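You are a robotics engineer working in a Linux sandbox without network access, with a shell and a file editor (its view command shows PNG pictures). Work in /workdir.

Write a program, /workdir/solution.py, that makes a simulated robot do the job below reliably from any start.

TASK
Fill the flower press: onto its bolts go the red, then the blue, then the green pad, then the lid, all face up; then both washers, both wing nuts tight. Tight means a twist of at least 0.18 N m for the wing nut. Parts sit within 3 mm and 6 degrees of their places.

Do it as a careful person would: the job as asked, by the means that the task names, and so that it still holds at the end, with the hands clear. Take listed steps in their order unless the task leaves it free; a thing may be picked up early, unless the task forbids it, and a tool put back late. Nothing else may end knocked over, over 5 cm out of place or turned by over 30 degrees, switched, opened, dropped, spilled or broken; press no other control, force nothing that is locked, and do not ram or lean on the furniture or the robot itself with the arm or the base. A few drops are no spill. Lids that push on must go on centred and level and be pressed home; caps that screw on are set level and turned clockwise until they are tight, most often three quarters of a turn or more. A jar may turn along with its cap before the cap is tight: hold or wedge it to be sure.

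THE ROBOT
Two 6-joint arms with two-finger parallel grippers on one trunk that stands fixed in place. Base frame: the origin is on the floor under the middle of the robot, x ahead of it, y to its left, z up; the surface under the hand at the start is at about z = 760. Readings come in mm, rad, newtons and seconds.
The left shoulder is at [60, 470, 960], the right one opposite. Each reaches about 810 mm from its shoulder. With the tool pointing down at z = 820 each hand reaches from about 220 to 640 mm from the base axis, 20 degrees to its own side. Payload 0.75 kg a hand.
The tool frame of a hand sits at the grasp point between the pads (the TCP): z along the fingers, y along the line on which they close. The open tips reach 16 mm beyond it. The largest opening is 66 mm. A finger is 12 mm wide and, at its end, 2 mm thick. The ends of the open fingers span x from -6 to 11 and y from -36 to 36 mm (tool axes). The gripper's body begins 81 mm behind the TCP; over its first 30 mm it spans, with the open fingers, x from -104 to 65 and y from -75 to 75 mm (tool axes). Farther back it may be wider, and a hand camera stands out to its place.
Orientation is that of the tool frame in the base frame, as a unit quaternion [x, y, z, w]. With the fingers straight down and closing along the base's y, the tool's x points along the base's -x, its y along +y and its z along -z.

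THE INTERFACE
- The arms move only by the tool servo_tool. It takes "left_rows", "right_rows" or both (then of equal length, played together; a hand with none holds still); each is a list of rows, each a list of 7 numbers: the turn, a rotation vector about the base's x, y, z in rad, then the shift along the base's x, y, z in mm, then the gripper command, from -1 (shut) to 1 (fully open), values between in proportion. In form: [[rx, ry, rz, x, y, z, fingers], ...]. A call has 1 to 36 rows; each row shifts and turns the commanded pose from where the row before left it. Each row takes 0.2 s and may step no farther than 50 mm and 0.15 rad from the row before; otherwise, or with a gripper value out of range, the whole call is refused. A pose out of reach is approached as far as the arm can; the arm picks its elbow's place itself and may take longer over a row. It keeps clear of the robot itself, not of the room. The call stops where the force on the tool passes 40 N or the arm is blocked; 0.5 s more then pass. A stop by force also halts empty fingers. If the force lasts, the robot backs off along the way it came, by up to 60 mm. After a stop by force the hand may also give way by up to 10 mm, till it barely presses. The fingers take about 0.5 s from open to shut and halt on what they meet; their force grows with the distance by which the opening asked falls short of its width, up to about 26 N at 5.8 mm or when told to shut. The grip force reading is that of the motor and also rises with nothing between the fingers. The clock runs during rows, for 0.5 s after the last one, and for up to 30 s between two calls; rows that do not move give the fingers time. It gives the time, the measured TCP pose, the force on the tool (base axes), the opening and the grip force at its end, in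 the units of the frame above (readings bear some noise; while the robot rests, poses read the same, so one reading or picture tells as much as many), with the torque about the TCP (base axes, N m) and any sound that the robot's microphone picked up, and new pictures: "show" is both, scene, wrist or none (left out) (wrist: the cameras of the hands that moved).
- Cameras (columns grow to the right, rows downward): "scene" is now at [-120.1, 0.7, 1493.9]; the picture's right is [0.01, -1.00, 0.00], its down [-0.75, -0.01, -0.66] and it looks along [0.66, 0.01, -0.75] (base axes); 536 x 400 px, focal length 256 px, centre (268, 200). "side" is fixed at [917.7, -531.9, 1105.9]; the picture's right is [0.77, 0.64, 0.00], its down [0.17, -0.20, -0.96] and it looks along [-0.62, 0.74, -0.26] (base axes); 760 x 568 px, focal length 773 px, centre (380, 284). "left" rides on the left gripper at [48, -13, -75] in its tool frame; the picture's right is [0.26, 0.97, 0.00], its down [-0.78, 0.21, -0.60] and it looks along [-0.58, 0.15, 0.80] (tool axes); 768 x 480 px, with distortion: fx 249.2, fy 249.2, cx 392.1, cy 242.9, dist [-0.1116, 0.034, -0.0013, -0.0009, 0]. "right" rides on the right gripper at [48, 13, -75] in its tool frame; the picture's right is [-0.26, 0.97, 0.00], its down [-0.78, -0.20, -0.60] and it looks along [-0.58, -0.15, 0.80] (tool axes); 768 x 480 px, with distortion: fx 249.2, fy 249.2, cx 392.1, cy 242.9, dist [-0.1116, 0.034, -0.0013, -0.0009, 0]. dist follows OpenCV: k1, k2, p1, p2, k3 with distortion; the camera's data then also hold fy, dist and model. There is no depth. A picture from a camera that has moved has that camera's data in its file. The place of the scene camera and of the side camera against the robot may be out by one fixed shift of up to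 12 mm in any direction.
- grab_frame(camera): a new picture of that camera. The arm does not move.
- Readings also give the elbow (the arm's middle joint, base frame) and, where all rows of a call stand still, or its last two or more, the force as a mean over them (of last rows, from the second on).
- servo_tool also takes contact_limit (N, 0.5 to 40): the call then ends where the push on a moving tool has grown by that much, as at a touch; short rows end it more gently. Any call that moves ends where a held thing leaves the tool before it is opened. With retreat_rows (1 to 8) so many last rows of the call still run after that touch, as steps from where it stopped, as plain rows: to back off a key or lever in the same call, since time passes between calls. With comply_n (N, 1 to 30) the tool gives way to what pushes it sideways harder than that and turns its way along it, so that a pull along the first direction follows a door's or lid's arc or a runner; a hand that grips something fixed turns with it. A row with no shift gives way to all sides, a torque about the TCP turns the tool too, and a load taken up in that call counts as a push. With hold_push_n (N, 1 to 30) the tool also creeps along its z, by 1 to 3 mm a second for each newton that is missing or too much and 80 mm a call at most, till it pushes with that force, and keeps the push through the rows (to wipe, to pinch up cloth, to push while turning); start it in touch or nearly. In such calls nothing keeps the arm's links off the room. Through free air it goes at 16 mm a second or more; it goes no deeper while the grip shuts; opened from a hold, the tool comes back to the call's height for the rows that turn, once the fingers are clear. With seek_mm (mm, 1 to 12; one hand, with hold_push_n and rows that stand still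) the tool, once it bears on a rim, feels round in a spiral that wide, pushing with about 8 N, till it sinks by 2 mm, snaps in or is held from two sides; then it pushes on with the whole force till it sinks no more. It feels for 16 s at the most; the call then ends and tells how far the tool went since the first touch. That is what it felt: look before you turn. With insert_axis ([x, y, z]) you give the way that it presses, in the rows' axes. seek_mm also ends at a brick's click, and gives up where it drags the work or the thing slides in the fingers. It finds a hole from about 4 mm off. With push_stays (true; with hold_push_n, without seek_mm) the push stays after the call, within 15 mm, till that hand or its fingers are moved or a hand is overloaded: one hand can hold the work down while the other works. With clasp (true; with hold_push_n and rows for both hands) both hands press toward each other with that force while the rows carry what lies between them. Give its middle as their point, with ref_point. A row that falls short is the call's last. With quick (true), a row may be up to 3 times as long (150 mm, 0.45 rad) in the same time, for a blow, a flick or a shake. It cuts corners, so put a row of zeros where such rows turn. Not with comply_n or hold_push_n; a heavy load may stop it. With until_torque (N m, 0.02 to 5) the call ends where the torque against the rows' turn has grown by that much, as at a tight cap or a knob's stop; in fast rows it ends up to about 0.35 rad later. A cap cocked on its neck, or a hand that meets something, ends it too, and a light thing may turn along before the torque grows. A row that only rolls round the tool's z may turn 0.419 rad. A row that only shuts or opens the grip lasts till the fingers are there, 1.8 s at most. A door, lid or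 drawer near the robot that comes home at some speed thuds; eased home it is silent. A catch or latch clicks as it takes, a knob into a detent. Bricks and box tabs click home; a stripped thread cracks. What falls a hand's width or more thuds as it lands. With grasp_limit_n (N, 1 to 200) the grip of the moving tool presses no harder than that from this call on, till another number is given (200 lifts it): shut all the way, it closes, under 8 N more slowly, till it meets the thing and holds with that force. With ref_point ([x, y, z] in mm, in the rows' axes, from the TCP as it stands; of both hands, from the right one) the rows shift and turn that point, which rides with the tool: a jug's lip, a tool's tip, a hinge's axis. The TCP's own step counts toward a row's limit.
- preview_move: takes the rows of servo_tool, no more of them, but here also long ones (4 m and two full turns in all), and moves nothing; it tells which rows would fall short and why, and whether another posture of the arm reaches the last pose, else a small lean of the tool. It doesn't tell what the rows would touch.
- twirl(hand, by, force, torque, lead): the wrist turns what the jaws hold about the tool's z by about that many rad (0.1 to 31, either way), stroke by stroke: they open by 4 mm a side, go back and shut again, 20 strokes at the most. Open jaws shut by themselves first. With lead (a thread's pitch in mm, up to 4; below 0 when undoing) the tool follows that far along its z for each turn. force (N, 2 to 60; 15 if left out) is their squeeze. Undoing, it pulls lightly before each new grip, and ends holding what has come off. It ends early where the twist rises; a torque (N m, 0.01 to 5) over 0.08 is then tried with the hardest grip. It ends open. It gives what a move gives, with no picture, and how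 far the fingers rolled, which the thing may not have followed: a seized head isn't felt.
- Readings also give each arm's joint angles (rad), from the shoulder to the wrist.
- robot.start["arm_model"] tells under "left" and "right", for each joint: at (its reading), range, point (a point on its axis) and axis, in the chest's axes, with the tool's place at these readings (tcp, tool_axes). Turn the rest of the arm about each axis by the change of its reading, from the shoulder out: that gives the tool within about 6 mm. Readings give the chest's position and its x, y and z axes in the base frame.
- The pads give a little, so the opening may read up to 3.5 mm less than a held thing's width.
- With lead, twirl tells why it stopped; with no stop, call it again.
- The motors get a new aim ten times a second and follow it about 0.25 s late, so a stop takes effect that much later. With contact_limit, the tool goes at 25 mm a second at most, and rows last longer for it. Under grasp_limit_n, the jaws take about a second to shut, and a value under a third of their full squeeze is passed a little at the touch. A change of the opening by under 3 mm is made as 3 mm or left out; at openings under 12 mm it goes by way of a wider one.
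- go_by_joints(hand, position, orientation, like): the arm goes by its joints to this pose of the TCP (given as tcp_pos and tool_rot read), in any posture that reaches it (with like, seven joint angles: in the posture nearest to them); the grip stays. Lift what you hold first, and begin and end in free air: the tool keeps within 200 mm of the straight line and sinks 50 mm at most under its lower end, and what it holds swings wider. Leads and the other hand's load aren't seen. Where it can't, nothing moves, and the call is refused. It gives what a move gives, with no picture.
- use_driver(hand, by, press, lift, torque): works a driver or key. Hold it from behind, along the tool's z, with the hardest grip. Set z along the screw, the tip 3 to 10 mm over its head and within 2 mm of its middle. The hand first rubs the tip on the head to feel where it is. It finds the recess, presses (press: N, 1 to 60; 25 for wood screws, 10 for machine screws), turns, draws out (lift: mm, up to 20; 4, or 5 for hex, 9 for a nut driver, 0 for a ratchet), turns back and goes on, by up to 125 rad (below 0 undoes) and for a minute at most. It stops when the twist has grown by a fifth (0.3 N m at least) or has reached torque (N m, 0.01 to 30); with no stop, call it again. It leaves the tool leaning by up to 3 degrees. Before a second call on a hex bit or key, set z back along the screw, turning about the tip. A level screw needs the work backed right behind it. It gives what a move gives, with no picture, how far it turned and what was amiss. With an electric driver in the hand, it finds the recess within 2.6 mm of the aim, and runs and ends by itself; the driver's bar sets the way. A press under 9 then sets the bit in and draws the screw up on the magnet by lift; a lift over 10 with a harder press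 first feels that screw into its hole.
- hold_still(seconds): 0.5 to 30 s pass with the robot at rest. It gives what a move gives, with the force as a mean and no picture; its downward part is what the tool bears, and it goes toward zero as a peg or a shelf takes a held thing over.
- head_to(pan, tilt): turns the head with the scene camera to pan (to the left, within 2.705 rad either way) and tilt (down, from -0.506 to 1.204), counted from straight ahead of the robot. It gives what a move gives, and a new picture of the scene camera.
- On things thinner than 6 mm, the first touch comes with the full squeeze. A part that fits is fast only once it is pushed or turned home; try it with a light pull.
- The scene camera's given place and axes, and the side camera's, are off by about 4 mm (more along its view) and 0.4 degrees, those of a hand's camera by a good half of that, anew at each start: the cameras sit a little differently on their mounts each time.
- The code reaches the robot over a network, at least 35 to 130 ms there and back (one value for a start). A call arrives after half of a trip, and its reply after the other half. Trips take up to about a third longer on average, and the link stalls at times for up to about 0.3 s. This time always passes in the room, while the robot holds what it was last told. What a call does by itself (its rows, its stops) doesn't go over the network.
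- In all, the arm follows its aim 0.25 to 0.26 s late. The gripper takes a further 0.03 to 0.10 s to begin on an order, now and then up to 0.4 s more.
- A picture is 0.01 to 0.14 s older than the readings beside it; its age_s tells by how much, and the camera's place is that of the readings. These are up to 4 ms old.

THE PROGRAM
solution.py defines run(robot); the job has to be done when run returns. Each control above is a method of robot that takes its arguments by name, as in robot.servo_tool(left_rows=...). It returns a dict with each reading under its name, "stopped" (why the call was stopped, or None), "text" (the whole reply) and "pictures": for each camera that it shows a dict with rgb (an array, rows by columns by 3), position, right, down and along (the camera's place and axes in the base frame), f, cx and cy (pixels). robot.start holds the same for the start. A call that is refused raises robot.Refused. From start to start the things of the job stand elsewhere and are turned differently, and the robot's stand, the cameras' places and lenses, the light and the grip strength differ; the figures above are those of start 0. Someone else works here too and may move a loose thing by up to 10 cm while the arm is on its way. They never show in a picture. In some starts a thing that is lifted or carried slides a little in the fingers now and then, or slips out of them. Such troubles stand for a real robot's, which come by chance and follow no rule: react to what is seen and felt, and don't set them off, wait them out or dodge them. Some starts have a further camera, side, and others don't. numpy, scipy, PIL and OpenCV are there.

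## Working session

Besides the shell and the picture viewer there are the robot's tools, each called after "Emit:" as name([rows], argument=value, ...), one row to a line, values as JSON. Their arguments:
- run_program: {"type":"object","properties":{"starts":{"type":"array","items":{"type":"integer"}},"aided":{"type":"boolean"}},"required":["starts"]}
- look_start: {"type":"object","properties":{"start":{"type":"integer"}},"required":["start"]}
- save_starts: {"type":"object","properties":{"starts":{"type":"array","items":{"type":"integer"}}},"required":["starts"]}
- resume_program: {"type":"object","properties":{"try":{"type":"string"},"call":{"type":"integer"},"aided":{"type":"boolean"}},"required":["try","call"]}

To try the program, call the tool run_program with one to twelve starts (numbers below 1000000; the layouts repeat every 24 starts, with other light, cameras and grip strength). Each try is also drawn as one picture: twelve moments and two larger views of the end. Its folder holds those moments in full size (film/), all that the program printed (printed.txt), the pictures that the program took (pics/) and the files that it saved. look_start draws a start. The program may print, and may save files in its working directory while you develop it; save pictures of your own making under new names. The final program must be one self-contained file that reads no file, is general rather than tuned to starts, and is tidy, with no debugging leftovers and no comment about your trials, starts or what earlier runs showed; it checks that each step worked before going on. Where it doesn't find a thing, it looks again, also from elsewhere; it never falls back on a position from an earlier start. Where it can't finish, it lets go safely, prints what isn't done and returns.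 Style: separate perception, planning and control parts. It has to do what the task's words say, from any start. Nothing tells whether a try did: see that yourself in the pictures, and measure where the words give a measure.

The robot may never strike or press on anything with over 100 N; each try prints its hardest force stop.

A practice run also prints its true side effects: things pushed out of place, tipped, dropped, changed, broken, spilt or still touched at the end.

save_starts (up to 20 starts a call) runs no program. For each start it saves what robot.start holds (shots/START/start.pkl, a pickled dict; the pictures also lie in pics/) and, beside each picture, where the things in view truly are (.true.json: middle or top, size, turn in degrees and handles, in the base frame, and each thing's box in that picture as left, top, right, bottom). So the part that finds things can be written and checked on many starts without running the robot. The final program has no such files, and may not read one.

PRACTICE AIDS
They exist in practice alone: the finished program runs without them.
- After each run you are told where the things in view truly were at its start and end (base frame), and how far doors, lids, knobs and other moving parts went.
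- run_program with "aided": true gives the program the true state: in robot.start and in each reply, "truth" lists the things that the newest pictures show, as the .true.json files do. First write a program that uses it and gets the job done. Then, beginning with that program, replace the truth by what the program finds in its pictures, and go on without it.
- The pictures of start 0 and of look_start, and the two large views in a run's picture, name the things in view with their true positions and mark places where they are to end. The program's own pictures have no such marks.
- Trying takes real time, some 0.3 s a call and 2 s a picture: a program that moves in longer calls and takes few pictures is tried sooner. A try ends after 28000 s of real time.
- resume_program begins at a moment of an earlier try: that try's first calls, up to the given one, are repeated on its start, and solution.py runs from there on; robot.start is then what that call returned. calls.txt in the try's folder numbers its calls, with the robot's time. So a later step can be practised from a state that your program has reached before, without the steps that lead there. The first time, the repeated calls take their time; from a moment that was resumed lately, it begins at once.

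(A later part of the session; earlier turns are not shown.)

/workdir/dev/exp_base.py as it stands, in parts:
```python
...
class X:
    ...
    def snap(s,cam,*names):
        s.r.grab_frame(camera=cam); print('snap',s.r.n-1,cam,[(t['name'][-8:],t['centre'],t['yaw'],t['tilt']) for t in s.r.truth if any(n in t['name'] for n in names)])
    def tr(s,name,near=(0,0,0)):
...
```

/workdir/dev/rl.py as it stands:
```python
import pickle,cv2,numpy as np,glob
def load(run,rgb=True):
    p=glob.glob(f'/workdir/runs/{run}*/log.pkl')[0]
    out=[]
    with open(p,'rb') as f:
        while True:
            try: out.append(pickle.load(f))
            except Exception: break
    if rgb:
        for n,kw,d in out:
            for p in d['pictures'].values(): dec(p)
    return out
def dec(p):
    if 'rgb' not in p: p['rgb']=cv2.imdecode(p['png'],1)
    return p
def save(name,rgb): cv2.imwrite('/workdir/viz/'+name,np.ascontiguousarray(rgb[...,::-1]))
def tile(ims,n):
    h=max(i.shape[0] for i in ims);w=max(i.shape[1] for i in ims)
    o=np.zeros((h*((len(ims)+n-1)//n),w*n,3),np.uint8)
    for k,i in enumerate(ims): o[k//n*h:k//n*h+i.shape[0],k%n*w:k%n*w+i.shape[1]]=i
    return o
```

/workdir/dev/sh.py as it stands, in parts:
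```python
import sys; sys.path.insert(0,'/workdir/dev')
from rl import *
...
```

Emit:
run_program(starts=[1,2,3,5,8,12,13,15,16,18,20,22], aided=true)

```text
start 1: the program ran to its end; ended at 166 s after 82 calls; force stops 0; side effects: none; picture: runs/011_start1/film.png
truly, at the start (base frame, mm): flower press base middle [460.0, 101.0, 794.0], turned -90.0 degrees; poppy pad middle [293.0, -7.0, 777.0], turned -93.0 degrees; cornflower pad middle [383.0, 202.0, 777.0], turned -93.0 degrees; blotter pad middle [305.0, 207.0, 777.0], turned -93.0 degrees; flower press lid middle [370.0, -90.0, 777.0], turned -81.0 degrees; thick washer middle [479.0, 252.0, 763.0], turned -89.0 degrees; thick washer middle [453.0, -56.0, 763.0], turned -116.0 degrees; wing nut middle [488.0, 269.0, 766.0], turned 159.0 degrees; wing nut middle [465.0, -110.0, 766.0], turned -2.0 degrees; drying board middle [338.0, 98.0, 766.0], turned -93.0 degrees
truly, at the end (base frame, mm): flower press base middle [460.0, 101.0, 794.0], turned -90.0 degrees; poppy pad middle [293.0, -7.0, 777.0], turned -93.0 degrees; cornflower pad middle [383.0, 202.0, 777.0], turned -93.0 degrees; blotter pad middle [305.0, 207.0, 777.0], turned -93.0 degrees; flower press lid middle [370.0, -90.0, 777.0], turned -81.0 degrees; thick washer middle [479.0, 252.0, 763.0], turned -89.0 degrees; thick washer middle [453.0, -56.0, 763.0], turned -116.0 degrees; wing nut middle [488.0, 269.0, 766.0], turned 159.0 degrees; wing nut middle [465.0, -110.0, 766.0], turned -2.0 degrees; round brush middle [564.0, -475.0, 775.0], turned 90.0 degrees; drying board middle [338.0, 98.0, 766.0], turned -93.0 degrees
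truly, parts that move: sketchbook cover turns from 0 (shut) to 180 (open) degrees: 180 at the start, 180 to 180 on the way, 180 at the end; painted page turns from 0 (shut) to 180 (open) degrees: -0 at the start, -0 to -0 on the way, -0 at the end

start 2: the program ran to its end; ended at 152 s after 74 calls; force stops 0; side effects: none; picture: runs/011_start2/film.png
truly, at the start (base frame, mm): flower press base middle [492.0, 62.0, 794.0], turned -90.0 degrees; poppy pad middle [338.0, -45.0, 777.0], turned -90.0 degrees; cornflower pad middle [416.0, 169.0, 777.0], turned -90.0 degrees; blotter pad middle [338.0, 169.0, 777.0], turned -90.0 degrees; flower press lid middle [496.0, -210.0, 766.0], turned -84.0 degrees; thick washer middle [521.0, 202.0, 763.0], turned -75.0 degrees; thick washer middle [426.0, -203.0, 763.0], turned 66.0 degrees; wing nut middle [666.0, 52.0, 766.0], turned -43.0 degrees; wing nut middle [516.0, -56.0, 766.0], turned -30.0 degrees; drying board middle [377.0, 62.0, 766.0], turned -90.0 degrees
truly, at the end (base frame, mm): flower press base middle [492.0, 62.0, 794.0], turned -90.0 degrees; poppy pad middle [338.0, -45.0, 777.0], turned -90.0 degrees; cornflower pad middle [416.0, 169.0, 777.0], turned -90.0 degrees; blotter pad middle [338.0, 169.0, 777.0], turned -90.0 degrees; flower press lid middle [496.0, -210.0, 766.0], turned -84.0 degrees; thick washer middle [521.0, 202.0, 763.0], turned -75.0 degrees; thick washer middle [426.0, -203.0, 763.0], turned 66.0 degrees; wing nut middle [666.0, 52.0, 766.0], turned -43.0 degrees; wing nut middle [516.0, -56.0, 766.0], turned -30.0 degrees; round brush middle [614.0, -525.0, 775.0], turned 90.0 degrees
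truly, parts that move: sketchbook cover turns from 0 (shut) to 180 (open) degrees: 180 at the start, 180 to 180 on the way, 180 at the end; painted page turns from 0 (shut) to 180 (open) degrees: -0 at the start, -0 to -0 on the way, -0 at the end

start 3: the program ran to its end; ended at 147 s after 68 calls; force stops 0; side effects: none; picture: runs/011_start3/film.png
truly, at the start (base frame, mm): flower press base middle [442.0, 112.0, 794.0], turned -90.0 degrees; poppy pad middle [285.0, 7.0, 777.0], turned -91.0 degrees; cornflower pad middle [368.0, 219.0, 777.0], turned -91.0 degrees; blotter pad middle [290.0, 221.0, 777.0], turned -91.0 degrees; flower press lid middle [440.0, -62.0, 776.0], turned -180.0 degrees; thick washer middle [432.0, -25.0, 763.0], turned -101.0 degrees; wing nut middle [520.0, 60.0, 766.0], turned 85.0 degrees; wing nut middle [444.0, -130.0, 766.0], turned -64.0 degrees; drying board middle [327.0, 113.0, 766.0], turned -91.0 degrees
truly, at the end (base frame, mm): flower press base middle [442.0, 112.0, 794.0], turned -90.0 degrees; poppy pad middle [285.0, 7.0, 777.0], turned -91.0 degrees; cornflower pad middle [368.0, 219.0, 777.0], turned -91.0 degrees; blotter pad middle [290.0, 221.0, 777.0], turned -91.0 degrees; flower press lid middle [440.0, -62.0, 776.0], turned -180.0 degrees; thick washer middle [432.0, -25.0, 763.0], turned -101.0 degrees; wing nut middle [520.0, 60.0, 766.0], turned 85.0 degrees; wing nut middle [444.0, -130.0, 766.0], turned -64.0 degrees; round brush middle [564.0, -475.0, 775.0], turned 90.0 degrees; drying board middle [327.0, 113.0, 766.0], turned -91.0 degrees
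truly, parts that move: sketchbook cover turns from 0 (shut) to 180 (open) degrees: 180 at the start, 180 to 180 on the way, 180 at the end; painted page turns from 0 (shut) to 180 (open) degrees: -0 at the start, -0 to -0 on the way, -0 at the end

start 5: the program ran to its end; ended at 159 s after 74 calls; force stops 0; side effects: none; picture: runs/011_start5/film.png
truly, at the start (base frame, mm): flower press base middle [522.0, 56.0, 794.0], turned -85.0 degrees; poppy pad middle [329.0, -37.0, 777.0], turned -91.0 degrees; cornflower pad middle [412.0, 175.0, 777.0], turned -91.0 degrees; blotter pad middle [334.0, 177.0, 777.0], turned -91.0 degrees; flower press lid middle [407.0, -39.0, 779.0], turned -91.0 degrees; thick washer middle [523.0, 195.0, 763.0], turned -70.0 degrees; thick washer middle [403.0, -183.0, 763.0], turned -102.0 degrees; wing nut middle [595.0, 251.0, 766.0], turned 141.0 degrees; wing nut middle [497.0, -137.0, 769.0], turned -14.0 degrees; drying board middle [371.0, 69.0, 766.0], turned -91.0 degrees
truly, at the end (base frame, mm): flower press base middle [522.0, 56.0, 794.0], turned -85.0 degrees; poppy pad middle [329.0, -37.0, 777.0], turned -91.0 degrees; cornflower pad middle [412.0, 175.0, 777.0], turned -91.0 degrees; blotter pad middle [334.0, 177.0, 777.0], turned -91.0 degrees; flower press lid middle [407.0, -39.0, 779.0], turned -91.0 degrees; thick washer middle [523.0, 195.0, 763.0], turned -70.0 degrees; thick washer middle [403.0, -183.0, 763.0], turned -102.0 degrees; wing nut middle [595.0, 251.0, 766.0], turned 141.0 degrees; wing nut middle [497.0, -137.0, 769.0], turned -14.0 degrees; round brush middle [614.0, -525.0, 775.0], turned 90.0 degrees; drying board middle [371.0, 69.0, 766.0],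 turned -91.0 degrees
truly, parts that move: sketchbook cover turns from 0 (shut) to 180 (open) degrees: 180 at the start, 180 to 180 on the way, 180 at the end; painted page turns from 0 (shut) to 180 (open) degrees: -0 at the start, -0 to -0 on the way, -0 at the end

start 8: the program ran to its end; ended at 144 s after 68 calls; force stops 0; side effects: none; picture: runs/011_start8/film.png
truly, at the start (base frame, mm): flower press base middle [497.0, 56.0, 794.0], turned -92.0 degrees; poppy pad middle [335.0, -53.0, 777.0], turned -91.0 degrees; cornflower pad middle [417.0, 160.0, 777.0], turned -91.0 degrees; blotter pad middle [339.0, 161.0, 777.0], turned -91.0 degrees; flower press lid middle [418.0, -188.0, 773.0], turned 94.0 degrees; thick washer middle [493.0, 198.0, 763.0], turned 33.0 degrees; thick washer middle [489.0, -68.0, 763.0], turned -79.0 degrees; wing nut middle [598.0, 65.0, 766.0], turned -53.0 degrees; wing nut middle [521.0, -161.0, 769.0], turned -14.0 degrees; drying board middle [376.0, 54.0, 766.0], turned -91.0 degrees
truly, at the end (base frame, mm): flower press base middle [497.0, 56.0, 794.0], turned -92.0 degrees; poppy pad middle [335.0, -53.0, 777.0], turned -91.0 degrees; cornflower pad middle [417.0, 160.0, 777.0], turned -91.0 degrees; blotter pad middle [339.0, 161.0, 777.0], turned -91.0 degrees; flower press lid middle [418.0, -188.0, 773.0], turned 94.0 degrees; thick washer middle [493.0, 198.0, 763.0], turned 33.0 degrees; thick washer middle [489.0, -68.0, 763.0], turned -79.0 degrees; wing nut middle [598.0, 65.0, 766.0], turned -53.0 degrees; wing nut middle [521.0, -161.0, 769.0], turned -14.0 degrees; round brush middle [614.0, -525.0, 775.0], turned 90.0 degrees
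truly, parts that move: sketchbook cover turns from 0 (shut) to 180 (open) degrees: 180 at the start, 180 to 180 on the way, 180 at the end; painted page turns from 0 (shut) to 180 (open) degrees: -0 at the start, -0 to -0 on the way, -0 at the end

start 12: the program ran to its end; ended at 153 s after 74 calls; force stops 0; side effects: none; picture: runs/011_start12/film.png
truly, at the start (base frame, mm): flower press base middle [439.0, 100.0, 794.0], turned -92.0 degrees; poppy pad middle [284.0, -4.0, 777.0], turned -89.0 degrees; cornflower pad middle [358.0, 212.0, 777.0], turned -89.0 degrees; blotter pad middle [280.0, 210.0, 777.0], turned -89.0 degrees; flower press lid middle [452.0, -35.0, 774.0], turned 177.0 degrees; thick washer middle [466.0, 219.0, 763.0], turned -97.0 degrees; thick washer middle [461.0, -167.0, 763.0], turned 112.0 degrees; wing nut middle [525.0, 200.0, 766.0], turned -44.0 degrees; wing nut middle [308.0, -144.0, 766.0], turned -13.0 degrees; drying board middle [321.0, 104.0, 766.0], turned -89.0 degrees
truly, at the end (base frame, mm): flower press base middle [439.0, 100.0, 794.0], turned -92.0 degrees; poppy pad middle [284.0, -4.0, 777.0], turned -89.0 degrees; cornflower pad middle [358.0, 212.0, 777.0], turned -89.0 degrees; blotter pad middle [280.0, 210.0, 777.0], turned -89.0 degrees; flower press lid middle [452.0, -35.0, 774.0], turned 177.0 degrees; thick washer middle [466.0, 219.0, 763.0], turned -97.0 degrees; thick washer middle [461.0, -167.0, 763.0], turned 112.0 degrees; wing nut middle [525.0, 200.0, 766.0], turned -44.0 degrees; wing nut middle [308.0, -144.0, 766.0], turned -13.0 degrees; round brush middle [564.0, -475.0, 775.0], turned 90.0 degrees; drying board middle [321.0, 104.0, 766.0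], turned -89.0 degrees
truly, parts that move: sketchbook cover turns from 0 (shut) to 180 (open) degrees: 180 at the start, 180 to 180 on the way, 180 at the end; painted page turns from 0 (shut) to 180 (open) degrees: -0 at the start, -0 to -0 on the way, -0 at the end

start 13: the program ran to its end; ended at 157 s after 76 calls; force stops 0; side effects: none; picture: runs/011_start13/film.png
truly, at the start (base frame, mm): flower press base middle [500.0, 61.0, 794.0], turned -95.0 degrees; poppy pad middle [332.0, -35.0, 777.0], turned -92.0 degrees; cornflower pad middle [418.0, 176.0, 777.0], turned -92.0 degrees; blotter pad middle [340.0, 179.0, 777.0], turned -92.0 degrees; flower press lid middle [410.0, -38.0, 779.0], turned -92.0 degrees; thick washer middle [482.0, -67.0, 763.0], turned 120.0 degrees; thick washer middle [492.0, -136.0, 763.0], turned -100.0 degrees; wing nut middle [635.0, 189.0, 766.0], turned -13.0 degrees; wing nut middle [486.0, -174.0, 766.0], turned 8.0 degrees; drying board middle [375.0, 71.0, 766.0], turned -92.0 degrees
truly, at the end (base frame, mm): flower press base middle [500.0, 61.0, 794.0], turned -95.0 degrees; poppy pad middle [332.0, -35.0, 777.0], turned -92.0 degrees; cornflower pad middle [418.0, 176.0, 777.0], turned -92.0 degrees; blotter pad middle [340.0, 179.0, 777.0], turned -92.0 degrees; flower press lid middle [410.0, -38.0, 779.0], turned -92.0 degrees; thick washer middle [482.0, -67.0, 763.0], turned 120.0 degrees; thick washer middle [579.0, -107.0, 763.0], turned -99.0 degrees; wing nut middle [635.0, 189.0, 766.0], turned -13.0 degrees; wing nut middle [486.0, -174.0, 766.0], turned 8.0 degrees; round brush middle [614.0, -525.0, 775.0], turned 90.0 degrees; drying board middle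 [375.0, 71.0, 766.0], turned -92.0 degrees
truly, parts that move: sketchbook cover turns from 0 (shut) to 180 (open) degrees: 180 at the start, 180 to 180 on the way, 180 at the end; painted page turns from 0 (shut) to 180 (open) degrees: -0 at the start, -0 to -0 on the way, -0 at the end

start 15: the program ran to its end; ended at 164 s after 78 calls; force stops 0; side effects: none; picture: runs/011_start15/film.png
truly, at the start (base frame, mm): flower press base middle [519.0, 52.0, 794.0], turned -96.0 degrees; poppy pad middle [338.0, -45.0, 777.0], turned -90.0 degrees; cornflower pad middle [416.0, 169.0, 777.0], turned -90.0 degrees; blotter pad middle [338.0, 169.0, 777.0], turned -90.0 degrees; flower press lid middle [487.0, -199.0, 766.0], turned -3.0 degrees; thick washer middle [510.0, 191.0, 763.0], turned 158.0 degrees; thick washer middle [385.0, -183.0, 763.0], turned -133.0 degrees; wing nut middle [662.0, 231.0, 766.0], turned -170.0 degrees; wing nut middle [504.0, -140.0, 766.0], turned 6.0 degrees; drying board middle [377.0, 62.0, 766.0], turned -90.0 degrees
truly, at the end (base frame, mm): flower press base middle [519.0, 52.0, 794.0], turned -96.0 degrees; poppy pad middle [338.0, -45.0, 777.0], turned -90.0 degrees; cornflower pad middle [416.0, 169.0, 777.0], turned -90.0 degrees; blotter pad middle [338.0, 169.0, 777.0], turned -90.0 degrees; flower press lid middle [487.0, -199.0, 766.0], turned -3.0 degrees; thick washer middle [510.0, 191.0, 763.0], turned 158.0 degrees; thick washer middle [385.0, -183.0, 763.0], turned -133.0 degrees; wing nut middle [662.0, 231.0, 766.0], turned -170.0 degrees; wing nut middle [504.0, -140.0, 766.0], turned 6.0 degrees; round brush middle [614.0, -525.0, 775.0], turned 90.0 degrees
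truly, parts that move: sketchbook cover turns from 0 (shut) to 180 (open) degrees: 180 at the start, 180 to 180 on the way, 180 at the end; top art cabinet drawer slides from 0 (shut) to 415 (open) mm: 0 at the start, 0 to 0 on the way, 0 at the end; painted page turns from 0 (shut) to 180 (open) degrees: -0 at the start, -0 to -0 on the way, -0 at the end

start 16: the program ran to its end; ended at 155 s after 78 calls; force stops 0; side effects: none; picture: runs/011_start16/film.png
truly, at the start (base frame, mm): flower press base middle [465.0, 74.0, 794.0], turned -86.0 degrees; poppy pad middle [280.0, -14.0, 777.0], turned -91.0 degrees; cornflower pad middle [363.0, 198.0, 777.0], turned -91.0 degrees; blotter pad middle [285.0, 200.0, 777.0], turned -91.0 degrees; flower press lid middle [345.0, -84.0, 778.0], turned 91.0 degrees; thick washer middle [449.0, 213.0, 763.0], turned 32.0 degrees; thick washer middle [469.0, -173.0, 763.0], turned -88.0 degrees; wing nut middle [475.0, 279.0, 766.0], turned 97.0 degrees; wing nut middle [428.0, -80.0, 766.0], turned 110.0 degrees; drying board middle [321.0, 92.0, 766.0], turned -91.0 degrees
truly, at the end (base frame, mm): flower press base middle [465.0, 74.0, 794.0], turned -86.0 degrees; poppy pad middle [280.0, -14.0, 777.0], turned -91.0 degrees; cornflower pad middle [363.0, 198.0, 777.0], turned -91.0 degrees; blotter pad middle [285.0, 200.0, 777.0], turned -91.0 degrees; flower press lid middle [345.0, -84.0, 778.0], turned 91.0 degrees; thick washer middle [449.0, 213.0, 763.0], turned 32.0 degrees; thick washer middle [469.0, -173.0, 763.0], turned -88.0 degrees; wing nut middle [475.0, 279.0, 766.0], turned 97.0 degrees; wing nut middle [428.0, -80.0, 766.0], turned 110.0 degrees; round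 brush middle [564.0, -475.0, 775.0], turned 90.0 degrees; drying board middle [321.0, 92.0, 766.0], turned -91.0 degrees
truly, parts that move: sketchbook cover turns from 0 (shut) to 180 (open) degrees: 180 at the start, 180 to 180 on the way, 180 at the end; painted page turns from 0 (shut) to 180 (open) degrees: -0 at the start, -0 to -0 on the way, -0 at the end

start 18: the program ran to its end; ended at 161 s after 78 calls; force stops 0; side effects: none; picture: runs/011_start18/film.png
truly, at the start (base frame, mm): flower press base middle [448.0, 72.0, 794.0], turned -78.0 degrees; poppy pad middle [282.0, -65.0, 777.0], turned -89.0 degrees; cornflower pad middle [357.0, 150.0, 777.0], turned -89.0 degrees; blotter pad middle [279.0, 149.0, 777.0], turned -89.0 degrees; flower press lid middle [360.0, -64.0, 779.0], turned -89.0 degrees; thick washer middle [445.0, 199.0, 763.0], turned -75.0 degrees; thick washer middle [401.0, -200.0, 763.0], turned 13.0 degrees; wing nut middle [591.0, 12.0, 766.0], turned 155.0 degrees; wing nut middle [446.0, -96.0, 766.0], turned -15.0 degrees; drying board middle [319.0, 42.0, 766.0], turned -89.0 degrees
truly, at the end (base frame, mm): flower press base middle [448.0, 72.0, 794.0], turned -78.0 degrees; poppy pad middle [282.0, -65.0, 777.0], turned -89.0 degrees; cornflower pad middle [357.0, 150.0, 777.0], turned -89.0 degrees; blotter pad middle [279.0, 149.0, 777.0], turned -89.0 degrees; flower press lid middle [360.0, -64.0, 779.0], turned -89.0 degrees; thick washer middle [445.0, 199.0, 763.0], turned -75.0 degrees; thick washer middle [401.0, -200.0, 763.0], turned 13.0 degrees; wing nut middle [591.0, 12.0, 766.0], turned 155.0 degrees; wing nut middle [446.0, -96.0, 766.0], turned -15.0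 degrees; round brush middle [564.0, -525.0, 775.0], turned 90.0 degrees
truly, parts that move: sketchbook cover turns from 0 (shut) to 180 (open) degrees: 180 at the start, 180 to 180 on the way, 180 at the end; craft dryer switch slides from 0 (shut) to 12 (open) mm: 0 at the start, 0 to 0 on the way, 0 at the end; painted page turns from 0 (shut) to 180 (open) degrees: -0 at the start, -0 to -0 on the way, -0 at the end

start 20: the program ran to its end; ended at 155 s after 72 calls; force stops 0; side effects: none; picture: runs/011_start20/film.png
truly, at the start (base frame, mm): flower press base middle [442.0, 112.0, 794.0], turned -90.0 degrees; poppy pad middle [280.0, -31.0, 777.0], turned -92.0 degrees; cornflower pad middle [364.0, 181.0, 777.0], turned -92.0 degrees; blotter pad middle [286.0, 183.0, 777.0], turned -92.0 degrees; flower press lid middle [386.0, -134.0, 775.0], turned 89.0 degrees; thick washer middle [431.0, 241.0, 763.0], turned 8.0 degrees; thick washer middle [443.0, -154.0, 763.0], turned -137.0 degrees; wing nut middle [544.0, 128.0, 766.0], turned 124.0 degrees; wing nut middle [452.0, -77.0, 766.0], turned 53.0 degrees; drying board middle [322.0, 75.0, 766.0], turned -92.0 degrees
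truly, at the end (base frame, mm): flower press base middle [442.0, 112.0, 794.0], turned -90.0 degrees; poppy pad middle [280.0, -31.0, 777.0], turned -92.0 degrees; cornflower pad middle [364.0, 181.0, 777.0], turned -92.0 degrees; blotter pad middle [286.0, 183.0, 777.0], turned -92.0 degrees; flower press lid middle [386.0, -134.0, 775.0], turned 89.0 degrees; thick washer middle [431.0, 241.0, 763.0], turned 8.0 degrees; thick washer middle [443.0, -154.0, 763.0], turned -137.0 degrees; wing nut middle [544.0, 128.0, 766.0], turned 124.0 degrees; wing nut middle [452.0, -77.0, 766.0], turned 53.0 degrees; round brush middle [564.0, -475.0, 775.0], turned 90.0 degrees; drying board middle [322.0, 75.0, 766.0], turned -92.0 degrees
truly, parts that move: sketchbook cover turns from 0 (shut) to 180 (open) degrees: 180 at the start, 180 to 180 on the way, 180 at the end; painted page turns from 0 (shut) to 180 (open) degrees: -0 at the start, -0 to -0 on the way, -0 at the end

start 22: the program ran to its end; ended at 156 s after 72 calls; force stops 0; side effects: none; picture: runs/011_start22/film.png
truly, at the start (base frame, mm): flower press base middle [463.0, 115.0, 794.0], turned -91.0 degrees; poppy pad middle [288.0, 5.0, 777.0], turned -90.0 degrees; cornflower pad middle [366.0, 219.0, 777.0], turned -90.0 degrees; blotter pad middle [288.0, 219.0, 777.0], turned -90.0 degrees; flower press lid middle [407.0, -183.0, 766.0], turned 159.0 degrees; thick washer middle [468.0, 246.0, 763.0], turned -94.0 degrees; thick washer middle [424.0, -3.0, 763.0], turned -82.0 degrees; wing nut middle [579.0, 265.0, 766.0], turned 13.0 degrees; wing nut middle [462.0, -60.0, 766.0], turned -89.0 degrees; drying board middle [327.0, 112.0, 766.0], turned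 -90.0 degrees
truly, at the end (base frame, mm): flower press base middle [463.0, 115.0, 794.0], turned -91.0 degrees; poppy pad middle [288.0, 5.0, 777.0], turned -90.0 degrees; cornflower pad middle [366.0, 219.0, 777.0], turned -90.0 degrees; blotter pad middle [288.0, 219.0, 777.0], turned -90.0 degrees; flower press lid middle [407.0, -183.0, 766.0], turned 159.0 degrees; thick washer middle [468.0, 246.0, 763.0], turned -94.0 degrees; thick washer middle [424.0, -3.0, 763.0], turned -82.0 degrees; wing nut middle [579.0, 265.0, 766.0], turned 13.0 degrees; wing nut middle [462.0, -60.0, 766.0], turned -89.0 degrees; round brush middle [564.0, -475.0, 775.0], turned 90.0 degrees; drying board middle [327.0, 112.0, 766.0], turned -90.0 degrees
truly, parts that move: sketchbook cover turns from 0 (shut) to 180 (open) degrees: 180 at the start, 180 to 180 on the way, 180 at the end; painted page turns from 0 (shut) to 180 (open) degrees: -0 at the start, -0 to -0 on the way, -0 at the end
```

```bash
cd /workdir; cat > /tmp/m.py <<'E'
import sys; sys.path.insert(0,'/workdir/dev')
from rl import *
ims=[]
for s,ks in ((1,(0,3,8)),(3,(2,8,14)),(12,(2,15,16)),(15,(5,17,18))):
    L=load(f'011_start{s}/',False); P=[(i,list(d['pictures'].values())[0]) for i,(n,k,d) in enumerate(L) if n=='grab_frame']
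    for k in ks:
        im=cv2.resize(dec(P[k][1])['rgb'],None,fx=.66,fy=.66,interpolation=cv2.INTER_AREA); cv2.putText(im,f'{s}:{P[k][0]}',(5,300),0,0.7,(255,255,0),2); ims.append(im)
save('a.png',tile(ims,3))
E
sed -i 's#runs/{run}\*/log.pkl#runs/{run}{"" if run.endswith("/") else "*/"}log.pkl#' dev/rl.py; python3 /tmp/m.py
```

```text
(no output)
```

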